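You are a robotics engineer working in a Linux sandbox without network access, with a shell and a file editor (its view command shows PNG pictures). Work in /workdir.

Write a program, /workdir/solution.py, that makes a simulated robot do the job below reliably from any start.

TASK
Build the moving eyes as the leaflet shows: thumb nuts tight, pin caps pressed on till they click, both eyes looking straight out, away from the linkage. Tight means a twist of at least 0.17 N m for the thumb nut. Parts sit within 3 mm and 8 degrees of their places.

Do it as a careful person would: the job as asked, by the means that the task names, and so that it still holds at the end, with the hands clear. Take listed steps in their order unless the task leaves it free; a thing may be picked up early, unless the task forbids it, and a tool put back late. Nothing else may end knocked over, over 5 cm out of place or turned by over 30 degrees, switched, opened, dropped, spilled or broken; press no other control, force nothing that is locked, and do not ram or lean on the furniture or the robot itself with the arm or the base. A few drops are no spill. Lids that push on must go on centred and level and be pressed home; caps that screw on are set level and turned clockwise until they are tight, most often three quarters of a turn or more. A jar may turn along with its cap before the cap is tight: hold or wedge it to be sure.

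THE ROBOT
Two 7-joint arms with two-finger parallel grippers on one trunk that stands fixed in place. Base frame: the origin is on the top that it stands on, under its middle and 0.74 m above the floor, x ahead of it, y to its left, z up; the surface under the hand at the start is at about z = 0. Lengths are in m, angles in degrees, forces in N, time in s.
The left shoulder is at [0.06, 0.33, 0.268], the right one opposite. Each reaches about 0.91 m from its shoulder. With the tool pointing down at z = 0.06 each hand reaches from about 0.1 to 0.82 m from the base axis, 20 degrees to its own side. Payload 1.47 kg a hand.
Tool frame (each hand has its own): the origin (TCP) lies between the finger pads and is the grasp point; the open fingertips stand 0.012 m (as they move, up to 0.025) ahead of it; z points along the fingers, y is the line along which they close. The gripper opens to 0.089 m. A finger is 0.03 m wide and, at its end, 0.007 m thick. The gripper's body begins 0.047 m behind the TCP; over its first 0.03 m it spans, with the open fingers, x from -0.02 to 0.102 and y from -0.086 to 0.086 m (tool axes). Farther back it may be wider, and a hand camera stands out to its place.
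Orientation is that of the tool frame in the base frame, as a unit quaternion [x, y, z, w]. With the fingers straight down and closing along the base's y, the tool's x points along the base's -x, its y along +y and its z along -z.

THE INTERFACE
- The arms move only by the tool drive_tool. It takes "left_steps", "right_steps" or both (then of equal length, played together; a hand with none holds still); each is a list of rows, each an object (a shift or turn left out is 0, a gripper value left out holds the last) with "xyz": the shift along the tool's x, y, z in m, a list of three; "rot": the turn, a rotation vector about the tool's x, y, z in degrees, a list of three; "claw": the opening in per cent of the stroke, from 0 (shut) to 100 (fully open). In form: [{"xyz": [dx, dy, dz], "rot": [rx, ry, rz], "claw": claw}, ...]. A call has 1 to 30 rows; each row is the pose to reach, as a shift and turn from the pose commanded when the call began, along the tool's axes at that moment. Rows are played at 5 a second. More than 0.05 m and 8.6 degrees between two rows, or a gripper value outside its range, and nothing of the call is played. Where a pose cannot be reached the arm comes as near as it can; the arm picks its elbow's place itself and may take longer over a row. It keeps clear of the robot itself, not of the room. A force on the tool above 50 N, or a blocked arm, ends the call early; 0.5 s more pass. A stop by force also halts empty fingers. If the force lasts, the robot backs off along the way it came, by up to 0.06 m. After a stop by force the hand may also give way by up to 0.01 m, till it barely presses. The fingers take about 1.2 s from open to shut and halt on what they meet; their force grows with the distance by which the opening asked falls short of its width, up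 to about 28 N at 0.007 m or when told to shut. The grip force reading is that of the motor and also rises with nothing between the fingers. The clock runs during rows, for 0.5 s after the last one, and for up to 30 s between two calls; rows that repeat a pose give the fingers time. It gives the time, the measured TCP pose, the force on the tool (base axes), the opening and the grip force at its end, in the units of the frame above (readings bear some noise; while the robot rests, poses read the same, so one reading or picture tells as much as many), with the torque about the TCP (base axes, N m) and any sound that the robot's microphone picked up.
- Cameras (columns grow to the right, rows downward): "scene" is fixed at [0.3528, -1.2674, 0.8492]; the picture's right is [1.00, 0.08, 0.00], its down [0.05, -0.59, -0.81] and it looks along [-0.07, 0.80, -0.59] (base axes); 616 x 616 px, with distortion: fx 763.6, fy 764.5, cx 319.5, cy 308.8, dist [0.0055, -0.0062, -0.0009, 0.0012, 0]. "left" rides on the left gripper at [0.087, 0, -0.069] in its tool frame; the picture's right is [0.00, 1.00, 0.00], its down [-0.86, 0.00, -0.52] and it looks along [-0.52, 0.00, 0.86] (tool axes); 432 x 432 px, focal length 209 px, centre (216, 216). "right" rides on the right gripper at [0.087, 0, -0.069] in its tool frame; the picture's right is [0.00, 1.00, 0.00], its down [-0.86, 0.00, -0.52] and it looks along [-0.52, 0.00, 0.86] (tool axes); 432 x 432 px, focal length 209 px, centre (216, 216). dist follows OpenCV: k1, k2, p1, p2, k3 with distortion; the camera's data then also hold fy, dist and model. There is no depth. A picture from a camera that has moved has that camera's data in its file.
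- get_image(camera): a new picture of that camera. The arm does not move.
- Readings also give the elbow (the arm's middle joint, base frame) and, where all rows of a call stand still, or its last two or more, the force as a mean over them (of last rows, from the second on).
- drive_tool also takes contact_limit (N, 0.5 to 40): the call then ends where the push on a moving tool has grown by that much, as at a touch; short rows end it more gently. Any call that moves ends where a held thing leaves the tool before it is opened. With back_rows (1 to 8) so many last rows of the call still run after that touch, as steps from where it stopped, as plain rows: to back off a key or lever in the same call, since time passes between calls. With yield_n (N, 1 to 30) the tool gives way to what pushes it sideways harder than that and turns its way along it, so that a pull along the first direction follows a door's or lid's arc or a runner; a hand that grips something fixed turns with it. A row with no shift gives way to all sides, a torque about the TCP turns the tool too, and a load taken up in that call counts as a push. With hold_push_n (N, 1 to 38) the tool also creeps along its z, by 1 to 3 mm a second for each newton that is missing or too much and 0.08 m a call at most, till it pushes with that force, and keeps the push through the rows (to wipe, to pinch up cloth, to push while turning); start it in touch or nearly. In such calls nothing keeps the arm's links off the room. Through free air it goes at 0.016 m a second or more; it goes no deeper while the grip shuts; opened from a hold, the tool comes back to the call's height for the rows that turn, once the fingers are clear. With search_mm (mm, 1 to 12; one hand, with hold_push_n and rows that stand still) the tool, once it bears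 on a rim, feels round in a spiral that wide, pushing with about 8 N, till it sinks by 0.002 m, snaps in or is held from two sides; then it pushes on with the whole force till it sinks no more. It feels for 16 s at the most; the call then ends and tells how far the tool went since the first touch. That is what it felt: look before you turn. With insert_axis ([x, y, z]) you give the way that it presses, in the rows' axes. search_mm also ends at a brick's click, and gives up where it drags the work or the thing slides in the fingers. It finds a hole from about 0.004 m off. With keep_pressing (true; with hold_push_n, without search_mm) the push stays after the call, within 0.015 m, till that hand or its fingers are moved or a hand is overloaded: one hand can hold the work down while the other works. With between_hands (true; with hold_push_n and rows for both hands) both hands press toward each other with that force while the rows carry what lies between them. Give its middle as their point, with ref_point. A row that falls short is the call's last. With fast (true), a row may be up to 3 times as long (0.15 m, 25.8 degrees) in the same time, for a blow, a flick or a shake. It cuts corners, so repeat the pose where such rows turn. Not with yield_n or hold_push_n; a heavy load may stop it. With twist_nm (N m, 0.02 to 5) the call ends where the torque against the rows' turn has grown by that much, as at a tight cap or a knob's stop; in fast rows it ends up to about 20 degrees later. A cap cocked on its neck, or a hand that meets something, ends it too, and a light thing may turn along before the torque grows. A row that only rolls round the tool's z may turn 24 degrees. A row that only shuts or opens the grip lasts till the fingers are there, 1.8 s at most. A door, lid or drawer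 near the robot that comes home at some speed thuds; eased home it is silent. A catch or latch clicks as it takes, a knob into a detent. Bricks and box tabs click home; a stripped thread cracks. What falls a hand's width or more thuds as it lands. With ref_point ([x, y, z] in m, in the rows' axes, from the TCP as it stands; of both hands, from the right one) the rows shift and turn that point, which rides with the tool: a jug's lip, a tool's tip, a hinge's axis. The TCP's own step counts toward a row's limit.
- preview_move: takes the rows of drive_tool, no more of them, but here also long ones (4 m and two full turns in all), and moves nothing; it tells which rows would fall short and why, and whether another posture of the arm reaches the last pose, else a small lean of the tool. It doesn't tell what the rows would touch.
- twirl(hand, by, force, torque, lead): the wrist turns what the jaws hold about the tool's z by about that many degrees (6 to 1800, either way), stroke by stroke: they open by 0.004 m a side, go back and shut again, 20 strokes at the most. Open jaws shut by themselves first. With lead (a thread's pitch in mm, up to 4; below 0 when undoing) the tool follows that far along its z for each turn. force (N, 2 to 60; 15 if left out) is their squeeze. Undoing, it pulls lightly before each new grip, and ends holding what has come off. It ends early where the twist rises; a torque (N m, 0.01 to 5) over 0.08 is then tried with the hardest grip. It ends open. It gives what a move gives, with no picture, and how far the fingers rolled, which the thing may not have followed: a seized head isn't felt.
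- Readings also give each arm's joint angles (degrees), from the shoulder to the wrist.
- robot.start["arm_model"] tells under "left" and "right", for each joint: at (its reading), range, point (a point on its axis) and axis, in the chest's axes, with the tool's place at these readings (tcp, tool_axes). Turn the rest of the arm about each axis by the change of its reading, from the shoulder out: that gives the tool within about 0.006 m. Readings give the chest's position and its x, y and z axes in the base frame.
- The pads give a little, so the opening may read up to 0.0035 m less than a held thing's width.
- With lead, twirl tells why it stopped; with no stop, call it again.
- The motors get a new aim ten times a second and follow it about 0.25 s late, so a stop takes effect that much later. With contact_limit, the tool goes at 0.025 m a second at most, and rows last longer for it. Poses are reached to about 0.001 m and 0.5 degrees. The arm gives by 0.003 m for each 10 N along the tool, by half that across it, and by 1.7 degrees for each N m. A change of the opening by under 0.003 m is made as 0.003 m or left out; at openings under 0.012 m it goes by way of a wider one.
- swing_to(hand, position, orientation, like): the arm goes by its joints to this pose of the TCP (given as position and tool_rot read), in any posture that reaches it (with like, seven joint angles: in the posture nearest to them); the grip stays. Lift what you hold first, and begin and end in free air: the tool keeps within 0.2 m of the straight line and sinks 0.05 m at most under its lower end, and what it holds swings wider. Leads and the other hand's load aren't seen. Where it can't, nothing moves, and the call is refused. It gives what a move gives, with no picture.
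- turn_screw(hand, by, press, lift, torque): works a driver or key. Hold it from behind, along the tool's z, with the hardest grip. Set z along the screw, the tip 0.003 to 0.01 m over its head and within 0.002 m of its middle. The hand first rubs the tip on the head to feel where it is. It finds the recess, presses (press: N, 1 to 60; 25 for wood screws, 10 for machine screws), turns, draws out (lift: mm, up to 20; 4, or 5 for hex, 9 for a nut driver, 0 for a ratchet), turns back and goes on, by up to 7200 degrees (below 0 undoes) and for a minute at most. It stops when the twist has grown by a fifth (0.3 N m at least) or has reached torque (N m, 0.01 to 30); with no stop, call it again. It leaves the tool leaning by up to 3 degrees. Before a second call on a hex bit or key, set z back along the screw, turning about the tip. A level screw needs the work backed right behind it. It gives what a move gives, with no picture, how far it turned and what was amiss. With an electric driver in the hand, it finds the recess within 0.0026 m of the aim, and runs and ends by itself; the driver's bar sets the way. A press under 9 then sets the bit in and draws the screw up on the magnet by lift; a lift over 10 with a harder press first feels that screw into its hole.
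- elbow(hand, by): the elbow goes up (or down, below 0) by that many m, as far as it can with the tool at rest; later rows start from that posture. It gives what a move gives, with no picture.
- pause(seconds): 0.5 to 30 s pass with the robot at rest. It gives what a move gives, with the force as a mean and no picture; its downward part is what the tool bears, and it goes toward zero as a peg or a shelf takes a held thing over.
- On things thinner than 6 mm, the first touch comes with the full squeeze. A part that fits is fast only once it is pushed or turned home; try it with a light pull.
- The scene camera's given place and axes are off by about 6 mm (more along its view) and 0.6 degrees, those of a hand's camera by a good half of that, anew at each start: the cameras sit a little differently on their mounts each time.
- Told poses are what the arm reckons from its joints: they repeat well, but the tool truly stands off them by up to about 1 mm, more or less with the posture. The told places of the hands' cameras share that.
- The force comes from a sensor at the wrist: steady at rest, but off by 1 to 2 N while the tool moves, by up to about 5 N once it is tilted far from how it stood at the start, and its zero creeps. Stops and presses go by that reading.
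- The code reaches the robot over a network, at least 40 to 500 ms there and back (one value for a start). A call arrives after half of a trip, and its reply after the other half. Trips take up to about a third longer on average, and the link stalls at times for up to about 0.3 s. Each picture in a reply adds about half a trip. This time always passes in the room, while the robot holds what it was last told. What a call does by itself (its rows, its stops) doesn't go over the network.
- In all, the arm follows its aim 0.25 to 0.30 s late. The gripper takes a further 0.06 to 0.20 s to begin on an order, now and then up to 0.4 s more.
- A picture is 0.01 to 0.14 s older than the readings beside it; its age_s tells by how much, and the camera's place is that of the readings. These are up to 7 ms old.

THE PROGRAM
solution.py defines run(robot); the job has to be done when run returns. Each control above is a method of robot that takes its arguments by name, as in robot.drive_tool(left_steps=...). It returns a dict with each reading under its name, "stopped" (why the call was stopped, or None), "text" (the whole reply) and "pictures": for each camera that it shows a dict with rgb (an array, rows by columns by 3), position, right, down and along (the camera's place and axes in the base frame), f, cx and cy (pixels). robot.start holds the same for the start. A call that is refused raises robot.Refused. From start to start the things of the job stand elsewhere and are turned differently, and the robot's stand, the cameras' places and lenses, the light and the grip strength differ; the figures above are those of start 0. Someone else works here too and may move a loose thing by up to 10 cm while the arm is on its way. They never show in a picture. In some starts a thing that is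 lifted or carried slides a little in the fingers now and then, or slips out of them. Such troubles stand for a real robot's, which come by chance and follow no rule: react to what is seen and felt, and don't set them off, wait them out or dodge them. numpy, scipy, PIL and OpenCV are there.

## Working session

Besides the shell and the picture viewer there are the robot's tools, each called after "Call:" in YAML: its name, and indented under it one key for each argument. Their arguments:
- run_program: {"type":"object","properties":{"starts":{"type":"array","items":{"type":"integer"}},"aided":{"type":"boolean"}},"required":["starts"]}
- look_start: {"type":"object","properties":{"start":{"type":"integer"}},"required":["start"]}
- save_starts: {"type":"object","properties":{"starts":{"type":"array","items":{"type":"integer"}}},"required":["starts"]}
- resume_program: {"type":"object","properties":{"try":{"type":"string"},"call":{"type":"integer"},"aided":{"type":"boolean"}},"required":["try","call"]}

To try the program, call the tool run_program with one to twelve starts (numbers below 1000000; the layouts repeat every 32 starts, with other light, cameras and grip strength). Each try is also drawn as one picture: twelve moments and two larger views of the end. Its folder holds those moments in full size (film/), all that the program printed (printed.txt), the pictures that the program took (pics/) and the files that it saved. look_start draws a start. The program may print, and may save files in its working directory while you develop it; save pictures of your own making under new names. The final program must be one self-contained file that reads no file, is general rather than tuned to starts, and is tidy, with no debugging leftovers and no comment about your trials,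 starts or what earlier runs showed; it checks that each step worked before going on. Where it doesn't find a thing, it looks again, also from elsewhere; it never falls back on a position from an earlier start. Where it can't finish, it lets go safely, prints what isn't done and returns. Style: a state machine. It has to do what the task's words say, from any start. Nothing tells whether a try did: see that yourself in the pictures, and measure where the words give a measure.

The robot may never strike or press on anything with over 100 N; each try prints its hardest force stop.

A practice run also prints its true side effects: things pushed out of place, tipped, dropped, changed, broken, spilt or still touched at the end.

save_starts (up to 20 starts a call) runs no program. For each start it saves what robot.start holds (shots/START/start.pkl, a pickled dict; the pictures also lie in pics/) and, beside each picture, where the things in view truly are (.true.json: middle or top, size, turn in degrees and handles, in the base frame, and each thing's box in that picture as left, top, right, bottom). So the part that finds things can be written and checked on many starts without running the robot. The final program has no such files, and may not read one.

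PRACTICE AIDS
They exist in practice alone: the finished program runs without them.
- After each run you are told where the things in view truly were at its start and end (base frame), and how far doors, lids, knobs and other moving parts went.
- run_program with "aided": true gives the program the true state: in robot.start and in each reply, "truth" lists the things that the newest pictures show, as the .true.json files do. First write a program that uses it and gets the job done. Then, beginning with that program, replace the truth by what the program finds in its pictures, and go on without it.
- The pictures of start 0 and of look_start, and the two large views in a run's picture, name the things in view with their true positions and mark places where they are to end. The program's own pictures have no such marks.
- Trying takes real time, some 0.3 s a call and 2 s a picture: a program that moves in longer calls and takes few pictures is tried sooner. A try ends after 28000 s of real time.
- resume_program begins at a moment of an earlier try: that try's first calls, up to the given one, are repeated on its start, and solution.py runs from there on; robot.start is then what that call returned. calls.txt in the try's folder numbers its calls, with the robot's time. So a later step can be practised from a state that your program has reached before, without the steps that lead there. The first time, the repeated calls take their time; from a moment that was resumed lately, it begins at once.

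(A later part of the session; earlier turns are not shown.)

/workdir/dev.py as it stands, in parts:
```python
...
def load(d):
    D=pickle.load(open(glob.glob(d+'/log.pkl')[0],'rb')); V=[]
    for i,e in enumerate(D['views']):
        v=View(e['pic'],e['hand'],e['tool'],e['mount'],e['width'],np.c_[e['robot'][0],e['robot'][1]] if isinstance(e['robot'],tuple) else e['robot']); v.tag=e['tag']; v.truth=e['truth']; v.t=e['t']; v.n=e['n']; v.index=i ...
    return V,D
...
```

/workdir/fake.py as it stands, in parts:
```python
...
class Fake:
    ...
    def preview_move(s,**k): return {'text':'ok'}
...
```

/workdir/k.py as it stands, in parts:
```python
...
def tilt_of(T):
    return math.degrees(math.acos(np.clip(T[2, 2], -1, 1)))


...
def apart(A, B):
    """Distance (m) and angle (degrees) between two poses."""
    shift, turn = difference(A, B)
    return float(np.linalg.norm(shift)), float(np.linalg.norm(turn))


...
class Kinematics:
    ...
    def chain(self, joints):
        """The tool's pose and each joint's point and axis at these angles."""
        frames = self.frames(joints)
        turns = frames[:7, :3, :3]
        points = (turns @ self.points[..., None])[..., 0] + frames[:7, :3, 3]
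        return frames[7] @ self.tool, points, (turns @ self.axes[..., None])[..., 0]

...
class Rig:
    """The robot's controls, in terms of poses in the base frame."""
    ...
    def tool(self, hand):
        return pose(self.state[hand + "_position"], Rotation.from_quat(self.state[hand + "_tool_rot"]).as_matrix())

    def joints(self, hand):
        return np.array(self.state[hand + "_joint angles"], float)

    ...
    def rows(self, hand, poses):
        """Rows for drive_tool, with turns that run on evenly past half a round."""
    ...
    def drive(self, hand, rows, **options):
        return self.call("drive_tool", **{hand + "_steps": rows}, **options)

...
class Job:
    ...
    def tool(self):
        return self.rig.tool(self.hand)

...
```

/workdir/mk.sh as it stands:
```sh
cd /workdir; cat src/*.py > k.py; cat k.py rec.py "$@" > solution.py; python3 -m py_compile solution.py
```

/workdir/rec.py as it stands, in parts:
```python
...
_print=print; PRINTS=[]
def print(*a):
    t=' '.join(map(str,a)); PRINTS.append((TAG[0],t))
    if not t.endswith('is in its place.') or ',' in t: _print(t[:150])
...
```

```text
truly, at the end (base frame, m): eye drive plate middle [0.181, -0.13, 0.024], turned -104.0 degrees; white spacer middle [0.145, -0.046, 0.018], turned -23.0 degrees; blue eye lever middle [0.166, -0.052, 0.04], turned -18.0 degrees; eyeball middle [0.198, -0.133, 0.026], turned -6.0 degrees; white spacer middle [0.125, -0.123, 0.018], turned 61.0 degrees; blue eye lever middle [0.146, -0.13, 0.04], turned -19.0 degrees; eyeball middle [0.144, -0.046, 0.054], turned -108.0 degrees; gear motor middle [0.204, -0.199, 0.025], turned -105.0 degrees; motor strap middle [0.198, -0.222, 0.035], turned 165.0 degrees; orange crank wheel middle [0.21, -0.176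, 0.047], turned -100.0 degrees; red tie bar middle [0.177, -0.098, 0.049], turned -104.0 degrees; green link middle [0.187, -0.136, 0.049], turned -75.0 degrees; thumb nut middle [0.168, -0.215, 0.045], turned 161.0 degrees; thumb nut middle [0.226, -0.23, 0.045], turned 71.0 degrees; pin cap middle [0.177, -0.098, 0.06], turned 143.0 degrees; pin cap middle [0.167, -0.137, 0.052], turned -82.0 degrees
motor, grasp: the part slipped out of the left hand
second nut, grasp: the thumb nut is not where it was
The second nut is tight.
The first nut is tight.
crank, insert: the crank wheel does not go down
tie bar, carry: the left hand has no way to [0.479 0.312 0.1  ]
tie bar, set_down: the left hand has no way to [0.4   0.41  0.067]
tie bar, set_down: the left hand has no way to [0.54  0.37  0.067]
tie bar, set_down: the left hand has no way to [0.44  0.27  0.068]
tie bar, set_down: the left hand has no way to [0.4   0.33  0.067]
tie bar, set_down: the left hand has no way to [0.46  0.37  0.067]
crank's cap, carry: the right hand has no way to [ 0.223 -0.177  0.134]
second eye, carry: the part slipped out of the left hand
second eye, rescue: the fallen eyeball cannot be taken hold of
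second eye, rescue: the fallen eyeball cannot be taken hold of
second eye, rescue: the fallen eyeball cannot be taken hold of
second eye, rescue: the fallen eyeball cannot be taken hold of
Giving up: too many tries have failed.
Not done: second eye.
real 2547s robot 2590s calls 1448 pics 280

start 22: the program ran to its end; ended at 1775 s after 1114 calls; force stops 0; side effects: none; picture: runs/028_start22/film.png
truly, at the start (base frame, m): eye drive plate middle [0.327, -0.132, 0.024], turned -48.0 degrees; white spacer middle [0.136, -0.282, 0.009], turned -145.0 degrees; blue eye lever middle [0.158, -0.064, 0.013], turned 137.0 degrees; eyeball middle [0.204, -0.289, 0.017], turned -32.0 degrees; blue eye lever middle [0.372, 0.016, 0.013], turned 102.0 degrees; eyeball middle [0.183, 0.04, 0.017], turned 16.0 degrees; gear motor middle [0.615, -0.302, 0.017], turned -148.0 degrees; motor strap middle [0.384, -0.31, 0.004], turned 45.0 degrees; orange crank wheel middle [0.455, -0.431, 0.014], turned -78.0 degrees; red tie bar middle [0.159, 0.152, 0.012], turned -57.0 degrees; green link middle [0.688, -0.219, 0.004], turned 161.0 degrees; thumb nut middle [0.461, -0.048, 0.007], turned -125.0 degrees; thumb nut middle [0.545, -0.21, 0.007], turned -165.0 degrees; pin cap middle [0.288, 0.061, 0.007], turned -137.0 degrees; pin cap middle [0.512, -0.112, 0.007], turned -14.0 degrees; pin cap middle [0.236, -0.223, 0.007], turned 128.0 degrees
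truly, at the end (base frame, m): eye drive plate middle [0.325, -0.132, 0.024], turned -49.0 degrees; white spacer middle [0.287, -0.175, 0.018], turned 58.0 degrees; blue eye lever middle [0.251, -0.099, 0.04], turned 42.0 degrees; eyeball middle [0.288, -0.174, 0.054], turned -48.0 degrees; white spacer middle [0.235, -0.114, 0.018], turned 87.0 degrees; blue eye lever middle [0.304, -0.16, 0.04], turned 42.0 degrees; eyeball middle [0.235, -0.114, 0.054], turned -48.0 degrees; gear motor middle [0.395, -0.154, 0.025], turned -50.0 degrees; motor strap middle [0.411, -0.171, 0.035], turned 41.0 degrees; orange crank wheel middle [0.379, -0.135, 0.047], turned -52.0 degrees; red tie bar middle [0.295, -0.115, 0.049], turned -49.0 degrees; green link middle [0.332, -0.129, 0.049], turned -21.0 degrees; thumb nut middle [0.433, -0.152, 0.045], turned -134.0 degrees; thumb nut middle [0.388, -0.191, 0.045], turned -178.0 degrees; pin cap middle [0.369, -0.143, 0.06], turned -153.0 degrees; pin cap middle [0.268, -0.084, 0.052], turned -152.0 degrees
The second nut is tight.
The first nut is tight.
first spacer, grasp: the spacer is not where it was
second lever, approach: the eye lever is not where it was
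second lever, carry: the right hand has no way to [ 0.282 -0.145  0.136]
second lever, carry: the right hand has no way to [ 0.316 -0.185  0.135]
second lever, carry: the right hand has no way to [ 0.282 -0.146  0.135]
second lever, carry: the right hand has no way to [ 0.317 -0.185  0.135]
second lever, carry: the right hand has no way to [ 0.282 -0.146  0.134]
second lever, carry: the right hand has no way to [ 0.316 -0.185  0.135]
second lever, carry: the right hand has no way to [ 0.316 -0.186  0.135]
second lever, carry: the part slipped out of the right hand
The moving eyes are built.
real 2054s robot 1775s calls 1107 pics 206

start 0: the program ran to its end; ended at 2877 s after 1887 calls; force stops 0; side effects: none; picture: runs/028_start0/film.png
truly, at the start (base frame, m): eye drive plate middle [0.381, -0.175, 0.024], turned -135.0 degrees; white spacer middle [0.488, -0.27, 0.009], turned -58.0 degrees; blue eye lever middle [0.179, -0.185, 0.013], turned -145.0 degrees; eyeball middle [0.183, -0.055, 0.017], turned 155.0 degrees; white spacer middle [0.05, -0.059, 0.009], turned -84.0 degrees; blue eye lever middle [0.245, 0.13, 0.013], turned -125.0 degrees; eyeball middle [0.244, 0.042, 0.017], turned -54.0 degrees; gear motor middle [0.477, -0.338, 0.017], turned -33.0 degrees; motor strap middle [0.286, -0.379, 0.004], turned -114.0 degrees; orange crank wheel middle [0.557, -0.298, 0.014], turned -108.0 degrees; red tie bar middle [0.165, 0.056, 0.012], turned 49.0 degrees; green link middle [0.573, -0.221, 0.004], turned -27.0 degrees; thumb nut middle [0.405, -0.476, 0.007], turned 68.0 degrees; thumb nut middle [0.71, -0.111, 0.007], turned 164.0 degrees; pin cap middle [0.189, 0.01, 0.007], turned 54.0 degrees; pin cap middle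 [0.381, -0.388, 0.007], turned -23.0 degrees
truly, at the end (base frame, m): eye drive plate middle [0.38, -0.175, 0.024], turned -135.0 degrees; white spacer middle [0.391, -0.084, 0.018], turned -32.0 degrees; blue eye lever middle [0.35, -0.156, 0.04], turned -45.0 degrees; eyeball middle [0.183, -0.055, 0.017], turned 155.0 degrees; white spacer middle [0.335, -0.14, 0.018], turned -35.0 degrees; blue eye lever middle [0.407, -0.1, 0.04], turned -45.0 degrees; eyeball middle [0.244, 0.042, 0.017], turned -54.0 degrees; gear motor middle [0.364, -0.245, 0.025], turned -135.0 degrees; motor strap middle [0.348, -0.263, 0.035], turned 135.0 degrees; orange crank wheel middle [0.381, -0.229, 0.047], turned -138.0 degrees; red tie bar middle [0.394, -0.144, 0.049], turned 45.0 degrees; green link middle [0.383, -0.181, 0.049], turned -107.0 degrees; thumb nut middle [0.326, -0.242, 0.045], turned 93.0 degrees; thumb nut middle [0.368, -0.284, 0.045], turned -96.0 degrees; pin cap middle [0.373, -0.219, 0.061], turned 179.0 degrees; pin cap middle [0.366, -0.172, 0.052], turned 9.0 degrees
strap, carry: the right hand has no way to [ 0.47  -0.419  0.1  ]
strap, set_down: the right hand has no way to [ 0.36  -0.59   0.068]
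strap, set_down: the right hand has no way to [ 0.56  -0.55   0.068]
strap, set_down: the right hand has no way to [ 0.5   -0.61   0.067]
The second nut is tight.
The first nut is tight.
second lever, grasp: the eye lever is not where it was
crank's cap, press: the cap did not click
crank's cap, rescue: the fallen pin cap cannot be taken hold of
crank's cap, rescue: the fallen pin cap cannot be taken hold of
Giving up: no pin cap was found within reach.
Not done: crank's cap, first eye, second eye.
real 2736s robot 2877s calls 1883 pics 398

start 26: the program ran to its end; ended at 1015 s after 476 calls; force stops 0; side effects: none; picture: runs/028_start26/film.png
truly, at the start (base frame, m): eye drive plate middle [0.296, -0.199, 0.024], turned -90.0 degrees; white spacer middle [0.171, -0.088, 0.009], turned 73.0 degrees; blue eye lever middle [0.403, 0.143, 0.013], turned -32.0 degrees; eyeball middle [0.513, 0.103, 0.017], turned -172.0 degrees; white spacer middle [0.369, -0.031, 0.009], turned -146.0 degrees; blue eye lever middle [0.201, 0.013, 0.013], turned -160.0 degrees; eyeball middle [0.434, -0.171, 0.017], turned -21.0 degrees; gear motor middle [0.163, -0.221, 0.017], turned -113.0 degrees; motor strap middle [0.35, -0.394, 0.004], turned 63.0 degrees; orange crank wheel middle [0.261, -0.455, 0.014], turned -4.0 degrees; red tie bar middle [0.437, -0.079, 0.012], turned -82.0 degrees; green link middle [0.257, -0.359, 0.004], turned -25.0 degrees; thumb nut middle [0.445, -0.41, 0.007], turned -81.0 degrees; thumb nut middle [0.421, -0.304, 0.007], turned -92.0 degrees; pin cap middle [0.33, 0.012, 0.007], turned 96.0 degrees; pin cap middle [0.464, 0.055, 0.007], turned -13.0 degrees
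truly, at the end (base frame, m): eye drive plate middle [0.293, -0.202, 0.024], turned -91.0 degrees; white spacer middle [0.238, -0.129, 0.018], turned 64.0 degrees; blue eye lever middle [0.259, -0.209, 0.04], turned -1.0 degrees; white spacer middle [0.237, -0.208, 0.018], turned -166.0 degrees; blue eye lever middle [0.261, -0.129, 0.04], turned -1.0 degrees; gear motor middle [0.331, -0.264, 0.025], turned -91.0 degrees; motor strap middle [0.33, -0.288, 0.035], turned 179.0 degrees; orange crank wheel middle [0.411, -0.512, 0.014], turned 49.0 degrees; green link middle [0.257, -0.359, 0.004], turned -25.0 degrees; thumb nut middle [0.36, -0.289, 0.045], turned 15.0 degrees; thumb nut middle [0.3, -0.288, 0.045], turned -124.0 degrees; pin cap middle [0.33, 0.012, 0.007], turned 96.0 degrees; pin cap middle [0.178, -0.39, 0.007], turned -76.0 degrees; pin cap middle [0.184, -0.427, 0.007], turned 14.0 degrees
The second nut is tight.
The first nut is tight.
crank, carry: the right hand has no way to [ 0.356 -0.248  0.094]
crank, set_down: the right hand has no way to [ 0.5   -0.49   0.066]
crank, set_down: the right hand has no way to [ 0.148 -0.616  0.17 ]
crank, set_down: the right hand has no way to [ 0.322 -0.474  0.17 ]
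crank, set_down: the right hand has no way to [ 0.322 -0.474  0.17 ]
crank, set_down: the right hand has no way to [ 0.322 -0.474  0.17 ]
crank, set_down: the right hand has no way to [ 0.322 -0.474  0.17 ]
crank, set_down: the right hand has no way to [ 0.322 -0.474  0.17 ]
crank, set_down: the right hand has no way to [ 0.322 -0.474  0.17 ]
crank, set_down: the right hand has no way to [ 0.322 -0.474  0.17 ]
crank, set_down: the right hand has no way to [ 0.322 -0.474  0.17 ]
crank, set_down: the right hand has no way to [ 0.322 -0.474  0.17 ]
crank, set_down: the right hand has no way to [ 0.322 -0.474  0.17 ]
crank, set_down: the right hand has no way to [ 0.322 -0.474  0.17 ]
crank, set_down: the right hand has no way to [ 0.322 -0.474  0.17 ]
crank, set_down: the right hand has no way to [ 0.322 -0.474  0.17 ]
crank, set_down: the right hand has no way to [ 0.322 -0.474  0.17 ]
crank, set_down: the right hand has no way to [ 0.322 -0.474  0.17 ]
crank, set_down: the right hand has no way to [ 0.322 -0.474  0.17 ]
crank, set_down: the right hand has no way to [ 0.322 -0.474  0.17 ]
crank, set_down: the right hand has no way to [ 0.322 -0.474  0.17 ]
crank, set_down: the right hand has no way to [ 0.322 -0.474  0.17 ]
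crank, set_down: the right hand has no way to [ 0.322 -0.474  0.17 ]
crank, set_down: the right hand has no way to [ 0.322 -0.474  0.17 ]
Not done: crank, tie bar, link, first lever's cap, second lever's cap, tie bar's cap, crank's cap, first eye, second eye.
real 1028s robot 1015s calls 452 pics 94

start 27: the program ran to its end; ended at 1122 s after 509 calls; force stops 0; side effects: none; picture: runs/028_start27/film.png
truly, at the start (base frame, m): eye drive plate middle [0.349, -0.124, 0.024], turned -48.0 degrees; white spacer middle [0.477, -0.221, 0.009], turned 6.0 degrees; blue eye lever middle [0.144, 0.043, 0.013], turned 55.0 degrees; eyeball middle [0.286, 0.044, 0.017], turned -97.0 degrees; white spacer middle [0.137, -0.051, 0.009], turned 131.0 degrees; blue eye lever middle [0.183, -0.218, 0.013], turned -52.0 degrees; eyeball middle [0.227, 0.137, 0.017], turned 151.0 degrees; gear motor middle [0.699, -0.195, 0.017], turned 63.0 degrees; motor strap middle [0.434, -0.393, 0.004], turned 144.0 degrees; orange crank wheel middle [0.318, -0.367, 0.014], turned -41.0 degrees; red tie bar middle [0.104, -0.159, 0.012], turned -179.0 degrees; green link middle [0.571, -0.321, 0.004], turned 131.0 degrees; thumb nut middle [0.536, -0.164, 0.007], turned 115.0 degrees; thumb nut middle [0.401, -0.467, 0.007], turned -148.0 degrees; pin cap middle [0.181, -0.009, 0.007], turned 23.0 degrees; pin cap middle [0.198, -0.04, 0.007], turned -123.0 degrees
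truly, at the end (base frame, m): eye drive plate middle [0.35, -0.123, 0.024], turned -48.0 degrees; white spacer middle [0.259, -0.107, 0.018], turned 5.0 degrees; blue eye lever middle [0.329, -0.152, 0.04], turned 43.0 degrees; eyeball middle [0.286, 0.044, 0.017], turned -97.0 degrees; white spacer middle [0.313, -0.167, 0.018], turned 170.0 degrees; blue eye lever middle [0.276, -0.093, 0.04], turned 42.0 degrees; eyeball middle [0.227, 0.137, 0.017], turned 151.0 degrees; gear motor middle [0.419, -0.143, 0.025], turned -48.0 degrees; motor strap middle [0.435, -0.16, 0.035], turned -138.0 degrees; orange crank wheel middle [0.507, -0.386, 0.014], turned 34.0 degrees; red tie bar middle [0.104, -0.159, 0.012], turned -179.0 degrees; green link middle [0.571, -0.321, 0.004], turned 131.0 degrees; thumb nut middle [0.458, -0.14, 0.045], turned -99.0 degrees; thumb nut middle [0.413, -0.181, 0.045], turned 143.0 degrees; pin cap middle [0.181, -0.009, 0.007], turned 23.0 degrees; pin cap middle [0.198, -0.04, 0.007], turned -123.0 degrees
The second nut is tight.
The first nut is tight.
first spacer, grasp: the spacer is not where it was
crank, carry: the right hand has no way to [ 0.407 -0.099  0.094]
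crank, set_down: the right hand has no way to [ 0.479 -0.389  0.066]
crank, set_down: the right hand has no way to [ 0.38  -0.491  0.066]
crank, set_down: the right hand has no way to [ 0.501 -0.489  0.066]
crank, set_down: the right hand has no way to [ 0.401 -0.389  0.066]
crank, set_down: the right hand has no way to [ 0.439 -0.331  0.066]
crank, set_down: the right hand has no way to [ 0.439 -0.45   0.066]
crank, set_down: the right hand has no way to [ 0.5   -0.491  0.066]
crank, set_down: the right hand has no way to [ 0.38  -0.489  0.066]
crank, set_down: the right hand has no way to [ 0.438 -0.33   0.066]
crank, set_down: the right hand has no way to [ 0.481 -0.389  0.066]
crank, set_down: the right hand has no way to [ 0.399 -0.391  0.066]
crank, set_down: the right hand has no way to [ 0.439 -0.451  0.066]
crank, set_down: the right hand has no way to [ 0.499 -0.489  0.066]
crank, set_down: the right hand has no way to [ 0.439 -0.329  0.066]
crank, set_down: the right hand has no way to [ 0.379 -0.49   0.066]
crank, set_down: the right hand has no way to [ 0.479 -0.391  0.066]
crank, set_down: the right hand has no way to [ 0.399 -0.389  0.066]
crank, set_down: the right hand has no way to [ 0.44  -0.449  0.066]
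crank, set_down: the right hand has no way to [ 0.44  -0.331  0.066]
crank, set_down: the right hand has no way to [ 0.499 -0.49   0.066]
crank, set_down: the right hand has no way to [ 0.381 -0.489  0.066]
crank, set_down: the right hand has no way to [ 0.4   -0.391  0.066]
crank, set_down: the right hand has no way to [ 0.48  -0.391  0.066]
Not done: crank, tie bar, link, first lever's cap, second lever's cap, tie bar's cap, crank's cap, first eye, second eye.
real 1253s robot 1122s calls 485 pics 97

start 28: the program ran to its end; ended at 1079 s after 580 calls; force stops 0; side effects: none; picture: runs/028_start28/film.png
truly, at the start (base frame, m): eye drive plate middle [0.328, -0.209, 0.024], turned -46.0 degrees; white spacer middle [0.106, 0.049, 0.009], turned -32.0 degrees; blue eye lever middle [0.391, -0.026, 0.013], turned 114.0 degrees; eyeball middle [0.317, 0.204, 0.017], turned -78.0 degrees; white spacer middle [0.291, 0.117, 0.009], turned -146.0 degrees; blue eye lever middle [0.199, 0.09, 0.013], turned -126.0 degrees; eyeball middle [0.131, -0.064, 0.017], turned 128.0 degrees; gear motor middle [0.685, -0.234, 0.017], turned 10.0 degrees; motor strap middle [0.571, -0.313, 0.004], turned 48.0 degrees; orange crank wheel middle [0.441, -0.49, 0.014], turned 3.0 degrees; red tie bar middle [0.249, -0.026, 0.012], turned -135.0 degrees; green link middle [0.451, -0.315, 0.004], turned 79.0 degrees; thumb nut middle [0.447, -0.094, 0.007], turned -131.0 degrees; thumb nut middle [0.49, -0.139, 0.007], turned -143.0 degrees; pin cap middle [0.162, 0.126, 0.007], turned -54.0 degrees; pin cap middle [0.311, 0.052, 0.007], turned 166.0 degrees
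truly, at the end (base frame, m): eye drive plate middle [0.327, -0.209, 0.024], turned -47.0 degrees; white spacer middle [0.291, -0.253, 0.018], turned -7.0 degrees; blue eye lever middle [0.308, -0.238, 0.04], turned 41.0 degrees; eyeball middle [0.317, 0.204, 0.017], turned -78.0 degrees; white spacer middle [0.236, -0.195, 0.018], turned -173.0 degrees; blue eye lever middle [0.253, -0.18, 0.04], turned 41.0 degrees; eyeball middle [0.131, -0.064, 0.017], turned 128.0 degrees; gear motor middle [0.398, -0.227, 0.025], turned -47.0 degrees; motor strap middle [0.414, -0.244, 0.035], turned 43.0 degrees; orange crank wheel middle [0.382, -0.21, 0.047], turned -47.0 degrees; red tie bar middle [0.298, -0.194, 0.049], turned 133.0 degrees; green link middle [0.335, -0.206, 0.049], turned 162.0 degrees; thumb nut middle [0.392, -0.265, 0.045], turned -162.0 degrees; thumb nut middle [0.436, -0.224, 0.045], turned 3.0 degrees; pin cap middle [0.162, 0.126, 0.007], turned -54.0 degrees; pin cap middle [0.27, -0.165, 0.052], turned 147.0 degrees
The second nut is tight.
The first nut is tight.
second lever's cap, carry: the right hand has no way to [ 0.48  -0.314  0.1  ]
second lever's cap, set_down: the right hand has no way to [ 0.46  -0.55   0.071]
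second lever's cap, set_down: the right hand has no way to [ 0.38  -0.45   0.071]
second lever's cap, set_down: the right hand has no way to [ 0.379 -0.53   0.071]
second lever's cap, set_down: the right hand has no way to [ 0.52  -0.59   0.071]
second lever's cap, set_down: the right hand has no way to [ 0.42  -0.61   0.071]
second lever's cap, set_down: the right hand has no way to [ 0.52  -0.51   0.071]
second lever's cap, set_down: the right hand has no way to [ 0.38  -0.45   0.071]
second lever's cap, set_down: the right hand has no way to [ 0.42  -0.61   0.071]
second lever's cap, set_down: the right hand has no way to [ 0.52  -0.51   0.071]
second lever's cap, set_down: the right hand has no way to [ 0.379 -0.53   0.071]
second lever's cap, set_down: the right hand has no way to [ 0.52  -0.59   0.071]
second lever's cap, set_down: the right hand has no way to [ 0.46  -0.55   0.071]
second lever's cap, set_down: the right hand has no way to [ 0.38  -0.45   0.071]
second lever's cap, set_down: the right hand has no way to [ 0.379 -0.53   0.071]
second lever's cap, set_down: the right hand has no way to [ 0.52  -0.59   0.071]
second lever's cap, set_down: the right hand has no way to [ 0.42  -0.61   0.071]
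second lever's cap, set_down: the right hand has no way to [ 0.52  -0.51   0.071]
second lever's cap, set_down: the right hand has no way to [ 0.46  -0.55   0.071]
second lever's cap, set_down: the right hand has no way to [ 0.38  -0.45   0.071]
second lever's cap, set_down: the right hand has no way to [ 0.379 -0.53   0.071]
second lever's cap, set_down: the right hand has no way to [ 0.52  -0.51   0.071]
second lever's cap, set_down: the right hand has no way to [ 0.52  -0.59   0.071]
second lever's cap, set_down: the right hand has no way to [ 0.46  -0.55   0.071]
Not done: second lever's cap, tie bar's cap, crank's cap, first eye, second eye.
real 1174s robot 1079s calls 556 pics 113

start 29: the program ran to its end; ended at 1587 s after 805 calls; force stops 0; side effects: none; picture: runs/028_start29/film.png
truly, at the start (base frame, m): eye drive plate middle [0.277, 0.099, 0.024], turned -179.0 degrees; white spacer middle [0.274, -0.041, 0.009], turned 2.0 degrees; blue eye lever middle [0.34, 0.357, 0.013], turned 11.0 degrees; eyeball middle [0.497, 0.441, 0.017], turned 17.0 degrees; white spacer middle [0.206, 0.227, 0.009], turned 176.0 degrees; blue eye lever middle [0.46, 0.23, 0.013], turned 84.0 degrees; eyeball middle [0.454, 0.102, 0.017], turned -178.0 degrees; gear motor middle [0.438, -0.132, 0.017], turned 65.0 degrees; motor strap middle [0.339, -0.168, 0.004], turned -73.0 degrees; orange crank wheel middle [0.179, -0.212, 0.014], turned -45.0 degrees; red tie bar middle [0.41, 0.317, 0.012], turned -2.0 degrees; green link middle [0.186, -0.114, 0.004], turned -58.0 degrees; thumb nut middle [0.274, -0.097, 0.007], turned 151.0 degrees; thumb nut middle [0.43, -0.226, 0.007], turned -36.0 degrees; pin cap middle [0.398, 0.212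, 0.007], turned 25.0 degrees; pin cap middle [0.298, 0.213, 0.007], turned -9.0 degrees
truly, at the end (base frame, m): eye drive plate middle [0.276, 0.101, 0.024], turned 180.0 degrees; white spacer middle [0.349, 0.157, 0.018], turned 54.0 degrees; blue eye lever middle [0.503, 0.368, 0.013], turned -8.0 degrees; eyeball middle [0.497, 0.441, 0.017], turned 17.0 degrees; white spacer middle [0.269, 0.158, 0.018], turned 178.0 degrees; blue eye lever middle [0.459, 0.218, 0.013], turned 48.0 degrees; eyeball middle [0.454, 0.102, 0.017], turned -178.0 degrees; gear motor middle [0.214, 0.063, 0.026], turned 180.0 degrees; motor strap middle [0.191, 0.064, 0.036], turned -91.0 degrees; orange crank wheel middle [0.179, -0.212, 0.014], turned -45.0 degrees; red tie bar middle [0.41, 0.317, 0.012], turned -2.0 degrees; green link middle [0.186, -0.114, 0.004], turned -58.0 degrees; thumb nut middle [0.191, 0.093, 0.045], turned -75.0 degrees; thumb nut middle [0.191, 0.033, 0.048], turned -115.0 degrees; pin cap middle [0.398, 0.212, 0.007], turned 25.0 degrees; pin cap middle [0.298, 0.213, 0.007], turned -9.0 degrees
motor, carry: the part slipped out of the left hand
motor, set_down: the left hand has no way to [ 0.308 -0.207  0.066]
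motor, insert: the gear motor does not go down
motor, insert: the gear motor does not go down
strap, approach: the motor strap is not where it was
strap, grasp: the motor strap is not where it was
first nut, run_down: the nut is not on its stud
The second nut is tight.
The first nut is tight.
first lever, grasp: the part slipped out of the left hand
first lever, carry: the left hand has no way to [0.375 0.142 0.095]
first lever, set_down: the left hand has no way to [0.479 0.353 0.1  ]
first lever, set_down: the left hand has no way to [0.467 0.434 0.1  ]
first lever, set_down: the left hand has no way to [0.473 0.408 0.1  ]
first lever, set_down: the left hand has no way to [0.473 0.408 0.1  ]
first lever, set_down: the left hand has no way to [0.473 0.408 0.1  ]
first lever, set_down: the left hand has no way to [0.473 0.408 0.1  ]
first lever, set_down: the left hand has no way to [0.473 0.408 0.1  ]
first lever, set_down: the left hand has no way to [0.473 0.408 0.1  ]
first lever, set_down: the left hand has no way to [0.473 0.408 0.1  ]
first lever, set_down: the left hand has no way to [0.473 0.408 0.1  ]
first lever, set_down: the left hand has no way to [0.473 0.408 0.1  ]
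first lever, set_down: the left hand has no way to [0.473 0.408 0.1  ]
first lever, set_down: the left hand has no way to [0.473 0.408 0.1  ]
first lever, set_down: the left hand has no way to [0.473 0.408 0.1  ]
first lever, set_down: the left hand has no way to [0.467 0.434 0.1  ]
first lever, set_down: the left hand has no way to [0.473 0.408 0.1  ]
first lever, set_down: the left hand has no way to [0.473 0.408 0.1  ]
first lever, set_down: the left hand has no way to [0.473 0.408 0.1  ]
first lever, set_down: the left hand has no way to [0.473 0.408 0.1  ]
first lever, set_down: the left hand has no way to [0.473 0.408 0.1  ]
first lever, set_down: the left hand has no way to [0.473 0.408 0.1  ]
first lever, set_down: the left hand has no way to [0.473 0.408 0.1  ]
Not done: first lever, second lever, crank, tie bar, link, first lever's cap, second lever's cap, tie bar's cap, crank's cap, first eye, second eye.
real 1363s robot 1587s calls 781 pics 135

start 30: the program ran to its end; ended at 199 s after 148 calls; force stops 0; side effects: none; picture: runs/028_start30/film.png
truly, at the start (base frame, m): eye drive plate middle [0.346, -0.142, 0.024], turned -46.0 degrees; white spacer middle [0.133, 0.075, 0.009], turned -169.0 degrees; eyeball middle [0.202, 0.006, 0.017], turned -127.0 degrees; white spacer middle [0.082, -0.064, 0.009], turned -81.0 degrees; blue eye lever middle [0.223, 0.113, 0.013], turned 8.0 degrees; eyeball middle [0.282, 0.039, 0.017], turned -130.0 degrees; gear motor middle [0.308, -0.34, 0.017], turned 155.0 degrees; motor strap middle [0.411, -0.326, 0.004], turned 26.0 degrees; orange crank wheel middle [0.534, -0.323, 0.014], turned -170.0 degrees; red tie bar middle [0.295, 0.275, 0.012], turned -64.0 degrees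; green link middle [0.348, -0.485, 0.004], turned 60.0 degrees; thumb nut middle [0.533, -0.239, 0.007], turned 55.0 degrees; thumb nut middle [0.594, -0.356, 0.007], turned 114.0 degrees; pin cap middle [0.495, -0.205, 0.007], turned -62.0 degrees; pin cap middle [0.175, -0.149, 0.007], turned -9.0 degrees; pin cap middle [0.503, -0.362, 0.007], turned 55.0 degrees
truly, at the end (base frame, m): eye drive plate middle [0.346, -0.142, 0.024], turned -46.0 degrees; white spacer middle [0.133, 0.075, 0.009], turned -169.0 degrees; blue eye lever middle [0.164, -0.217, 0.013], turned -60.0 degrees; eyeball middle [0.202, 0.006, 0.017], turned -127.0 degrees; white spacer middle [0.082, -0.064, 0.009], turned -81.0 degrees; blue eye lever middle [0.223, 0.113, 0.013], turned 8.0 degrees; eyeball middle [0.282, 0.039, 0.017], turned -130.0 degrees; gear motor middle [0.468, -0.368, 0.024], turned -170.0 degrees; motor strap middle [0.411, -0.326, 0.004], turned 26.0 degrees; orange crank wheel middle [0.534, -0.323, 0.014], turned -170.0 degrees; red tie bar middle [0.295, 0.275, 0.012], turned -64.0 degrees; green link middle [0.348, -0.485, 0.004], turned 60.0 degrees; thumb nut middle [0.533, -0.239, 0.007], turned 55.0 degrees; thumb nut middle [0.594, -0.356, 0.007], turned 114.0 degrees; pin cap middle [0.495, -0.205, 0.007], turned -62.0 degrees; pin cap middle [0.175, -0.149, 0.007], turned -9.0 degrees
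motor, carry: the right hand has no way to [ 0.395 -0.173  0.097]
motor, set_down: the right hand has no way to [ 0.475 -0.47   0.074]
motor, set_down: the right hand has no way to [ 0.58  -0.575  0.074]
motor, set_down: the right hand has no way to [ 0.4   -0.595  0.074]
motor, set_down: the right hand has no way to [ 0.483 -0.587  0.074]
motor, set_down: the right hand has no way to [ 0.52  -0.525  0.074]
motor, set_down: the right hand has no way to [ 0.437 -0.527  0.074]
motor, set_down: the right hand has no way to [ 0.583 -0.567  0.074]
motor, set_down: the right hand has no way to [ 0.477 -0.593  0.074]
motor, set_down: the right hand has no way to [ 0.483 -0.467  0.074]
motor, set_down: the right hand has no way to [ 0.4   -0.585  0.074]
motor, set_down: the right hand has no way to [ 0.52  -0.535  0.074]
motor, set_down: the right hand has no way to [ 0.437 -0.533  0.074]
motor, set_down: the right hand has no way to [ 0.575 -0.57   0.074]
motor, set_down: the right hand has no way to [ 0.395 -0.59   0.074]
motor, set_down: the right hand has no way to [ 0.48  -0.475  0.074]
motor, set_down: the right hand has no way to [ 0.477 -0.587  0.074]
motor, set_down: the right hand has no way to [ 0.443 -0.527  0.074]
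motor, set_down: the right hand has no way to [ 0.515 -0.53   0.074]
motor, set_down: the right hand has no way to [ 0.58  -0.565  0.074]
motor, set_down: the right hand has no way to [ 0.48  -0.465  0.074]
motor, set_down: the right hand has no way to [ 0.48  -0.595  0.074]
motor, set_down: the right hand has no way to [ 0.523 -0.527  0.074]
motor, set_down: the right hand has no way to [ 0.44  -0.535  0.074]
Not done: motor, strap, first nut, second nut, first spacer, second spacer, first lever, second lever, crank, tie bar, link, first lever's cap, second
real 206s robot 199s calls 124 pics 23

start 31: the program ran to its end; ended at 1306 s after 682 calls; force stops 0; side effects: none; picture: runs/028_start31/film.png
truly, at the start (base frame, m): eye drive plate middle [0.35, -0.144, 0.024], turned -45.0 degrees; white spacer middle [0.074, -0.096, 0.009], turned -160.0 degrees; blue eye lever middle [0.291, 0.178, 0.013], turned 151.0 degrees; eyeball middle [0.322, 0.08, 0.017], turned -105.0 degrees; white spacer middle [0.249, -0.038, 0.009], turned 91.0 degrees; blue eye lever middle [0.278, -0.317, 0.013], turned -83.0 degrees; eyeball middle [0.386, 0.007, 0.017], turned 107.0 degrees; gear motor middle [0.494, -0.331, 0.017], turned 148.0 degrees; motor strap middle [0.497, -0.244, 0.004], turned 110.0 degrees; orange crank wheel middle [0.486, -0.092, 0.014], turned 149.0 degrees; red tie bar middle [0.182, 0.02, 0.012], turned -52.0 degrees; green link middle [0.33, -0.454, 0.004], turned -163.0 degrees; thumb nut middle [0.667, -0.28, 0.007], turned -99.0 degrees; thumb nut middle [0.58, -0.188, 0.007], turned 133.0 degrees; pin cap middle [0.225, -0.189, 0.007], turned -19.0 degrees; pin cap middle [0.268, 0.099, 0.007], turned 65.0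 degrees
truly, at the end (base frame, m): eye drive plate middle [0.349, -0.146, 0.024], turned -46.0 degrees; white spacer middle [0.314, -0.19, 0.018], turned -126.0 degrees; blue eye lever middle [0.331, -0.175, 0.04], turned 43.0 degrees; eyeball middle [0.314, -0.19, 0.054], turned -48.0 degrees; white spacer middle [0.258, -0.134, 0.018], turned 98.0 degrees; blue eye lever middle [0.275, -0.118, 0.04], turned 43.0 degrees; eyeball middle [0.258, -0.134, 0.054], turned -47.0 degrees; gear motor middle [0.42, -0.163, 0.025], turned -46.0 degrees; motor strap middle [0.436, -0.179, 0.035], turned 44.0 degrees; orange crank wheel middle [0.404, -0.146, 0.047], turned -45.0 degrees; red tie bar middle [0.319, -0.132, 0.049], turned -46.0 degrees; green link middle [0.357, -0.144, 0.049], turned 163.0 degrees; thumb nut middle [0.458, -0.159, 0.045], turned 70.0 degrees; thumb nut middle [0.415, -0.201, 0.045], turned 125.0 degrees; pin cap middle [0.347, -0.16, 0.052], turned -2.0 degrees; pin cap middle [0.394, -0.155, 0.06], turned 17.0 degrees
The second nut is tight.
The first nut is tight.
The moving eyes are built.
real 1474s robot 1306s calls 682 pics 141
```

```bash
cd /workdir && cat ev.py && cat > d51.py <<'EOF'
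import pickle,sys,re,numpy as np
np.set_printoptions(precision=3,suppress=True,linewidth=200)
def show(run,maxn=2):
    D=pickle.load(open(f'runs/{run}/log.pkl','rb')); C={c[0]:c for c in D['calls']}; k=0; last=None
    for e in D['events']:
        if e['out'].startswith('NoWay'):
            if e['tag']==last: continue
            last=e['tag']; k+=1
            if k>maxn: break
            print('==',run,e['tag'],e['out'][:70],e['n0'],e['n'],'cpu %.1f'%e['cpu'])
            h=e['snap']['move']['hand']
            for n in range(max(e['n0']-1,e['n']-5),e['n']+1):
                _,name,kw,o,_=C[n]
                print('  ',n,name,np.round(kw.get('like',[]),0),'->',np.array(o.get(h+'_position',[])),np.round(o.get(h+'_joint angles',[]),0),o.get('stopped'),o['text'][:170] if name=='preview_move' else '')
if __name__=='__main__':
    for s in sys.argv[2].split(','): show(f'{sys.argv[1]}_start{s}',int(sys.argv[3]) if len(sys.argv)>3 else 2)
EOF
python3 d51.py 028 30,27,26,28,15
```

```text
import sys,re,pickle,glob
import numpy as np
d='runs/'+sys.argv[1]; pat=sys.argv[2] if len(sys.argv)>2 else '.'; full=len(sys.argv)>3
D=pickle.load(open(d+'/log.pkl','rb')); t=0;v0=0
for e in D['events']:
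    if re.search(pat,e['tag']):
        m=e['snap'] and e['snap']['move']
        x=f" {m['hand'][0]} turn{m['turn']} lean{m['lean']} hold{m['hold']} st{m['seat_turn']} sc{m['score']:.2f} {m['pose'][:2,3].round(3)} {'' if m['spot'] is None else m['spot'][:2,3].round(2)}" if m and 'choose' in e['tag'] else ''
        print(f"{e['tag']} n{e['n0']}-{e['n']} v{v0}-{e['views']} real{e['real']:.0f} cpu{e['cpu']:.0f} dt{e['t']-t:.0f}{x}",e['out'] if not e['out'].startswith('State') else '')
        if full:
            for c in D['calls']:
                if e['n0']<c[0]<=e['n'] and c[1] not in('get_image','preview_move'):
                    h='left' if 'left_steps' in c[2] or c[2].get('hand')=='left' else 'right'; r=c[3]
                    print('   ',c[0],c[1][:5],h[0],{k:(len(v) if 'steps' in k else v) for k,v in c[2].items() if k!='hand'},np.array(r[h+'_position']).round(4),'F',r[h+'_ft_force'],'w',r[h+'_grip_width'],r['stopped'] or '',r.get('heard',''))
    t=e['t']; v0=e['views']
== 028_start30 0:carry NoWay('the right hand has no way to [ 0.395 -0.173  0.097]') 94 95 cpu 0.1
   93 drive_tool [] -> [ 0.313 -0.342  0.034] [ 119.  -21. -110.  146.  142.  -33.   66.] None 
   94 drive_tool [] -> [ 0.312 -0.342  0.11 ] [ 87. -18. -78. 142. 154. -45.  54.] None 
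   95 swing_to [ 71. -15. -58. 144. 115. -24.  58.] -> [ 0.47  -0.363  0.154] [ 69. -14. -56. 143. 118. -23.  56.] None 
== 028_start30 0:set_down NoWay('the right hand has no way to [ 0.475 -0.47   0.074]') 96 96 cpu 0.1
   95 swing_to [ 71. -15. -58. 144. 115. -24.  58.] -> [ 0.47  -0.363  0.154] [ 69. -14. -56. 143. 118. -23.  56.] None 
   96 drive_tool [] -> [ 0.47  -0.364  0.154] [ 69. -14. -56. 143. 118. -23.  56.] None 
== 028_start27 8:carry NoWay('the right hand has no way to [ 0.407 -0.099  0.094]') 454 455 cpu 0.1
   453 drive_tool [] -> [ 0.319 -0.368  0.026] [ 117.  -23. -113.  144.  139.  -33.   36.] None 
   454 drive_tool [] -> [ 0.319 -0.368  0.101] [ 90. -17. -88. 140. 155. -44.  19.] None 
   455 swing_to [ 76. -12. -66. 140. 116. -23. -21.] -> [ 0.49  -0.383  0.16 ] [ 75. -12. -65. 140. 115. -23. -20.] None 
== 028_start27 8:set_down NoWay('the right hand has no way to [ 0.479 -0.389  0.066]') 456 456 cpu 0.1
   455 swing_to [ 76. -12. -66. 140. 116. -23. -21.] -> [ 0.49  -0.383  0.16 ] [ 75. -12. -65. 140. 115. -23. -20.] None 
   456 drive_tool [] -> [ 0.49  -0.383  0.16 ] [ 75. -12. -65. 140. 116. -23. -20.] None 
== 028_start26 8:carry NoWay('the right hand has no way to [ 0.356 -0.248  0.094]') 421 422 cpu 0.1
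   420 drive_tool [] -> [ 0.261 -0.455  0.026] [  88.  -20. -107.  150.  140.  -30.   34.] None 
   421 drive_tool [] -> [ 0.261 -0.455  0.101] [ 54. -20. -73. 146. 152. -44.  21.] None 
   422 swing_to [ 44. -19. -55. 149. 114. -23.   1.] -> [ 0.399 -0.504  0.134] [ 46. -20. -56. 149. 113. -24.   2.] None 
== 028_start26 8:set_down NoWay('the right hand has no way to [ 0.5   -0.49   0.066]') 423 423 cpu 0.1
   422 swing_to [ 44. -19. -55. 149. 114. -23.   1.] -> [ 0.399 -0.504  0.134] [ 46. -20. -56. 149. 113. -24.   2.] None 
   423 drive_tool [] -> [ 0.399 -0.504  0.133] [ 46. -20. -56. 149. 113. -24.   2.] None 
== 028_start28 12:carry NoWay('the right hand has no way to [ 0.48  -0.314  0.1  ]') 523 524 cpu 0.1
   522 drive_tool [] -> [ 0.311 -0.438  0.031] [ 102.  -24. -113.  142.  138.  -35.   50.] None 
   523 drive_tool [] -> [ 0.311 -0.438  0.107] [ 78. -18. -90. 138. 154. -45.  33.] None 
   524 swing_to [ 59. -13. -68. 138. 115. -24.  33.] -> [ 0.462 -0.522  0.172] [ 58. -12. -67. 138. 116. -23.  32.] None 
== 028_start28 12:set_down NoWay('the right hand has no way to [ 0.46  -0.55   0.071]') 525 525 cpu 0.1
   524 swing_to [ 59. -13. -68. 138. 115. -24.  33.] -> [ 0.462 -0.522  0.172] [ 58. -12. -67. 138. 116. -23.  32.] None 
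   525 drive_tool [] -> [ 0.462 -0.522  0.172] [ 58. -12. -67. 138. 116. -23.  32.] None 
== 028_start15 0:carry NoWay('the left hand has no way to [0.292 0.141 0.33 ]') 100 102 cpu 0.2
   99 drive_tool [] -> [0.115 0.183 0.036] [ 141.   41.  -76.  149. -141.  -50.  116.] None 
   100 drive_tool [] -> [0.113 0.155 0.105] [ 152.   40.  -89.  142. -149.  -62.  122.] None 
   101 drive_tool [] -> [0.113 0.156 0.226] [ 164.   42. -113.  134. -159.  -82.  122.] None 
   102 swing_to [ 133.   23.  -85.  134. -119.  -40.  118.] -> [ 0.198 -0.053  0.125] [ 133.   24.  -85.  134. -118.  -41.  117.] None 
== 028_start15 0:set_down NoWay('the left hand has no way to [0.153 0.045 0.1  ]') 103 103 cpu 0.1
   102 swing_to [ 133.   23.  -85.  134. -119.  -40.  118.] -> [ 0.198 -0.053  0.125] [ 133.   24.  -85.  134. -118.  -41.  117.] None 
   103 drive_tool [] -> [ 0.198 -0.052  0.125] [ 133.   24.  -85.  134. -118.  -41.  117.] None 
```

```bash
cd /workdir && cat > e12.py <<'EOF'

def run(robot):
    rig=Rig(robot); h='right'; a=rig.arms[h]
    def sw(like,uselike=True):
        T=a.chain(np.array(like,float))[0]
        k=dict(hand=h,position=T[:3,3].tolist(),orientation=Rotation.from_matrix(T[:3,:3]).as_quat().tolist())
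        if uselike: k['like']=list(map(float,like))
        try:
            t=rig.state['t']; rig.state=robot.swing_to(**k); _print('ok',like,np.round(T[:3,3],3),round(180-tilt_of(T)),np.round(rig.joints(h)),round(rig.state['t']-t,1),rig.state['stopped'])
            return True
        except robot.Refused as e: _print('refused',like,np.round(T[:3,3],3),round(180-tilt_of(T)),e)
    q0=rig.joints(h); _print(q0); end=np.array([23,-6,2,150,-2,39,70.])
    for f in (0.33,0.2,0.45,0.66,1.0):
        if sw(np.round(q0+(end-q0)*f).tolist()): sw(np.round(q0).tolist())
EOF
sh mk.sh e12.py
```

```text
(no output)
```

Call:
resume_program:
  try: "runs/028_start30"
  call: 95
  aided: true

```text
start 30: the program ran to its end; ended at 146 s after 6 calls; force stops 0; side effects: me motor is still touched; picture: runs/029_start30/film.png
truly, at the start (base frame, m): eye drive plate middle [0.346, -0.142, 0.024], turned -46.0 degrees; white spacer middle [0.133, 0.075, 0.009], turned -169.0 degrees; eyeball middle [0.202, 0.006, 0.017], turned -127.0 degrees; white spacer middle [0.082, -0.064, 0.009], turned -81.0 degrees; blue eye lever middle [0.223, 0.113, 0.013], turned 8.0 degrees; eyeball middle [0.282, 0.039, 0.017], turned -130.0 degrees; gear motor middle [0.308, -0.34, 0.017], turned 155.0 degrees; motor strap middle [0.411, -0.326, 0.004], turned 26.0 degrees; orange crank wheel middle [0.534, -0.323, 0.014], turned -170.0 degrees; red tie bar middle [0.295, 0.275, 0.012], turned -64.0 degrees; green link middle [0.348, -0.485, 0.004], turned 60.0 degrees; thumb nut middle [0.533, -0.239, 0.007], turned 55.0 degrees; thumb nut middle [0.594, -0.356, 0.007], turned 114.0 degrees; pin cap middle [0.495, -0.205, 0.007], turned -62.0 degrees; pin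 cap middle [0.175, -0.149, 0.007], turned -9.0 degrees; pin cap middle [0.503, -0.362, 0.007], turned 55.0 degrees
truly, at the end (base frame, m): eye drive plate middle [0.346, -0.142, 0.024], turned -46.0 degrees; white spacer middle [0.133, 0.075, 0.009], turned -169.0 degrees; blue eye lever middle [0.164, -0.217, 0.013], turned -60.0 degrees; eyeball middle [0.202, 0.006, 0.017], turned -127.0 degrees; white spacer middle [0.082, -0.064, 0.009], turned -81.0 degrees; blue eye lever middle [0.223, 0.113, 0.013], turned 8.0 degrees; eyeball middle [0.282, 0.039, 0.017], turned -130.0 degrees; gear motor middle [0.477, -0.361, 0.138], turned -169.0 degrees; motor strap middle [0.411, -0.326, 0.004], turned 26.0 degrees; orange crank wheel middle [0.534, -0.323, 0.014], turned -170.0 degrees; red tie bar middle [0.295, 0.275, 0.012], turned -64.0 degrees; green link middle [0.348, -0.485, 0.004], turned 60.0 degrees; thumb nut middle [0.533, -0.239, 0.007], turned 55.0 degrees; thumb nut middle [0.594, -0.356, 0.007], turned 114.0 degrees; pin cap middle [0.495, -0.205, 0.007], turned -62.0 degrees; pin cap middle [0.175, -0.149, 0.007], turned -9.0 degrees
[ 69.2 -14.3 -56.5 143.2 117.5 -23.4  56.4]
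refused [54.0, -12.0, -37.0, 145.0, 78.0, -3.0, 61.0] [ 0.544 -0.26   0.206] 45 it found no way there; nothing moved
ok [60.0, -13.0, -45.0, 145.0, 94.0, -11.0, 59.0] [ 0.525 -0.313  0.187] 43 [ 61. -12. -46. 144.  99. -11.  54.] 1.5 None
ok [69.0, -14.0, -56.0, 143.0, 118.0, -23.0, 56.0] [ 0.471 -0.36   0.155] 33 [ 69. -14. -56. 143. 119. -23.  55.] 1.4 None
refused [48.0, -11.0, -30.0, 146.0, 64.0, 5.0, 63.0] [ 0.535 -0.216  0.2  ] 42 it found no way there; nothing moved
refused [39.0, -9.0, -18.0, 148.0, 39.0, 18.0, 65.0] [ 0.482 -0.158  0.158] 30 it found no way there; nothing moved
refused [23.0, -6.0, 2.0, 150.0, -2.0, 39.0, 70.0] [ 0.378 -0.186  0.083] 3 it found no way there; nothing moved
```

```bash
cd /workdir && cat > e12.py <<'EOF'

def run(robot):
    rig=Rig(robot); h='right'; a=rig.arms[h]
    def sw(like,uselike=True):
        like=np.round(like).tolist(); T=a.chain(np.array(like,float))[0]
        k=dict(hand=h,position=T[:3,3].tolist(),orientation=Rotation.from_matrix(T[:3,:3]).as_quat().tolist())
        if uselike: k['like']=list(map(float,like))
        try:
            t=rig.state['t']; rig.state=robot.swing_to(**k); _print('ok',like,np.round(T[:3,3],3),round(180-tilt_of(T)),np.round(rig.joints(h)),round(rig.state['t']-t,1),rig.state['stopped'])
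            return True
        except robot.Refused as e: _print('refused',like,np.round(T[:3,3],3),round(180-tilt_of(T)),e)
    q0=rig.joints(h); _print(q0,np.round(rig.joints('left'))); end=np.array([23,-6,2,150,-2,39,70.])
    _print('tilt without crossing')
    for d in ([0,0,0,-15,0,0,0],[0,0,0,-30,0,0,0],[0,0,0,-50,0,0,0]):
        if sw(q0+d): sw(q0)
    _print('crossing higher')
    for q in ([54,-22,-37,145,78,-3,61],[54,-22,-37,145,78,15,61],[30,-12,-37,145,78,-3,61],[69,-14,-56,143,118,10,56],[69,-14,-56,143,70,-23,56]):
        if sw(np.array(q,float)): sw(q0)
    _print('rows')
    e=end+[0,-12,0,0,0,12,0]
    P=[a.chain(q0+(e-q0)*k/24)[0] for k in range(1,25)]
    _print(robot.preview_move(right_steps=rig.rows(h,P))['text'])
    for k in range(0,24,6):
        r=rig.drive(h,rig.rows(h,P[k:k+6]+[P[k+5]])); _print(np.round(rig.joints(h)),np.round(q0+(e-q0)*(k+6)/24),apart(rig.tool(h),P[k+5]),r['stopped'])
EOF
sh mk.sh e12.py
```

```text
(no output)
```

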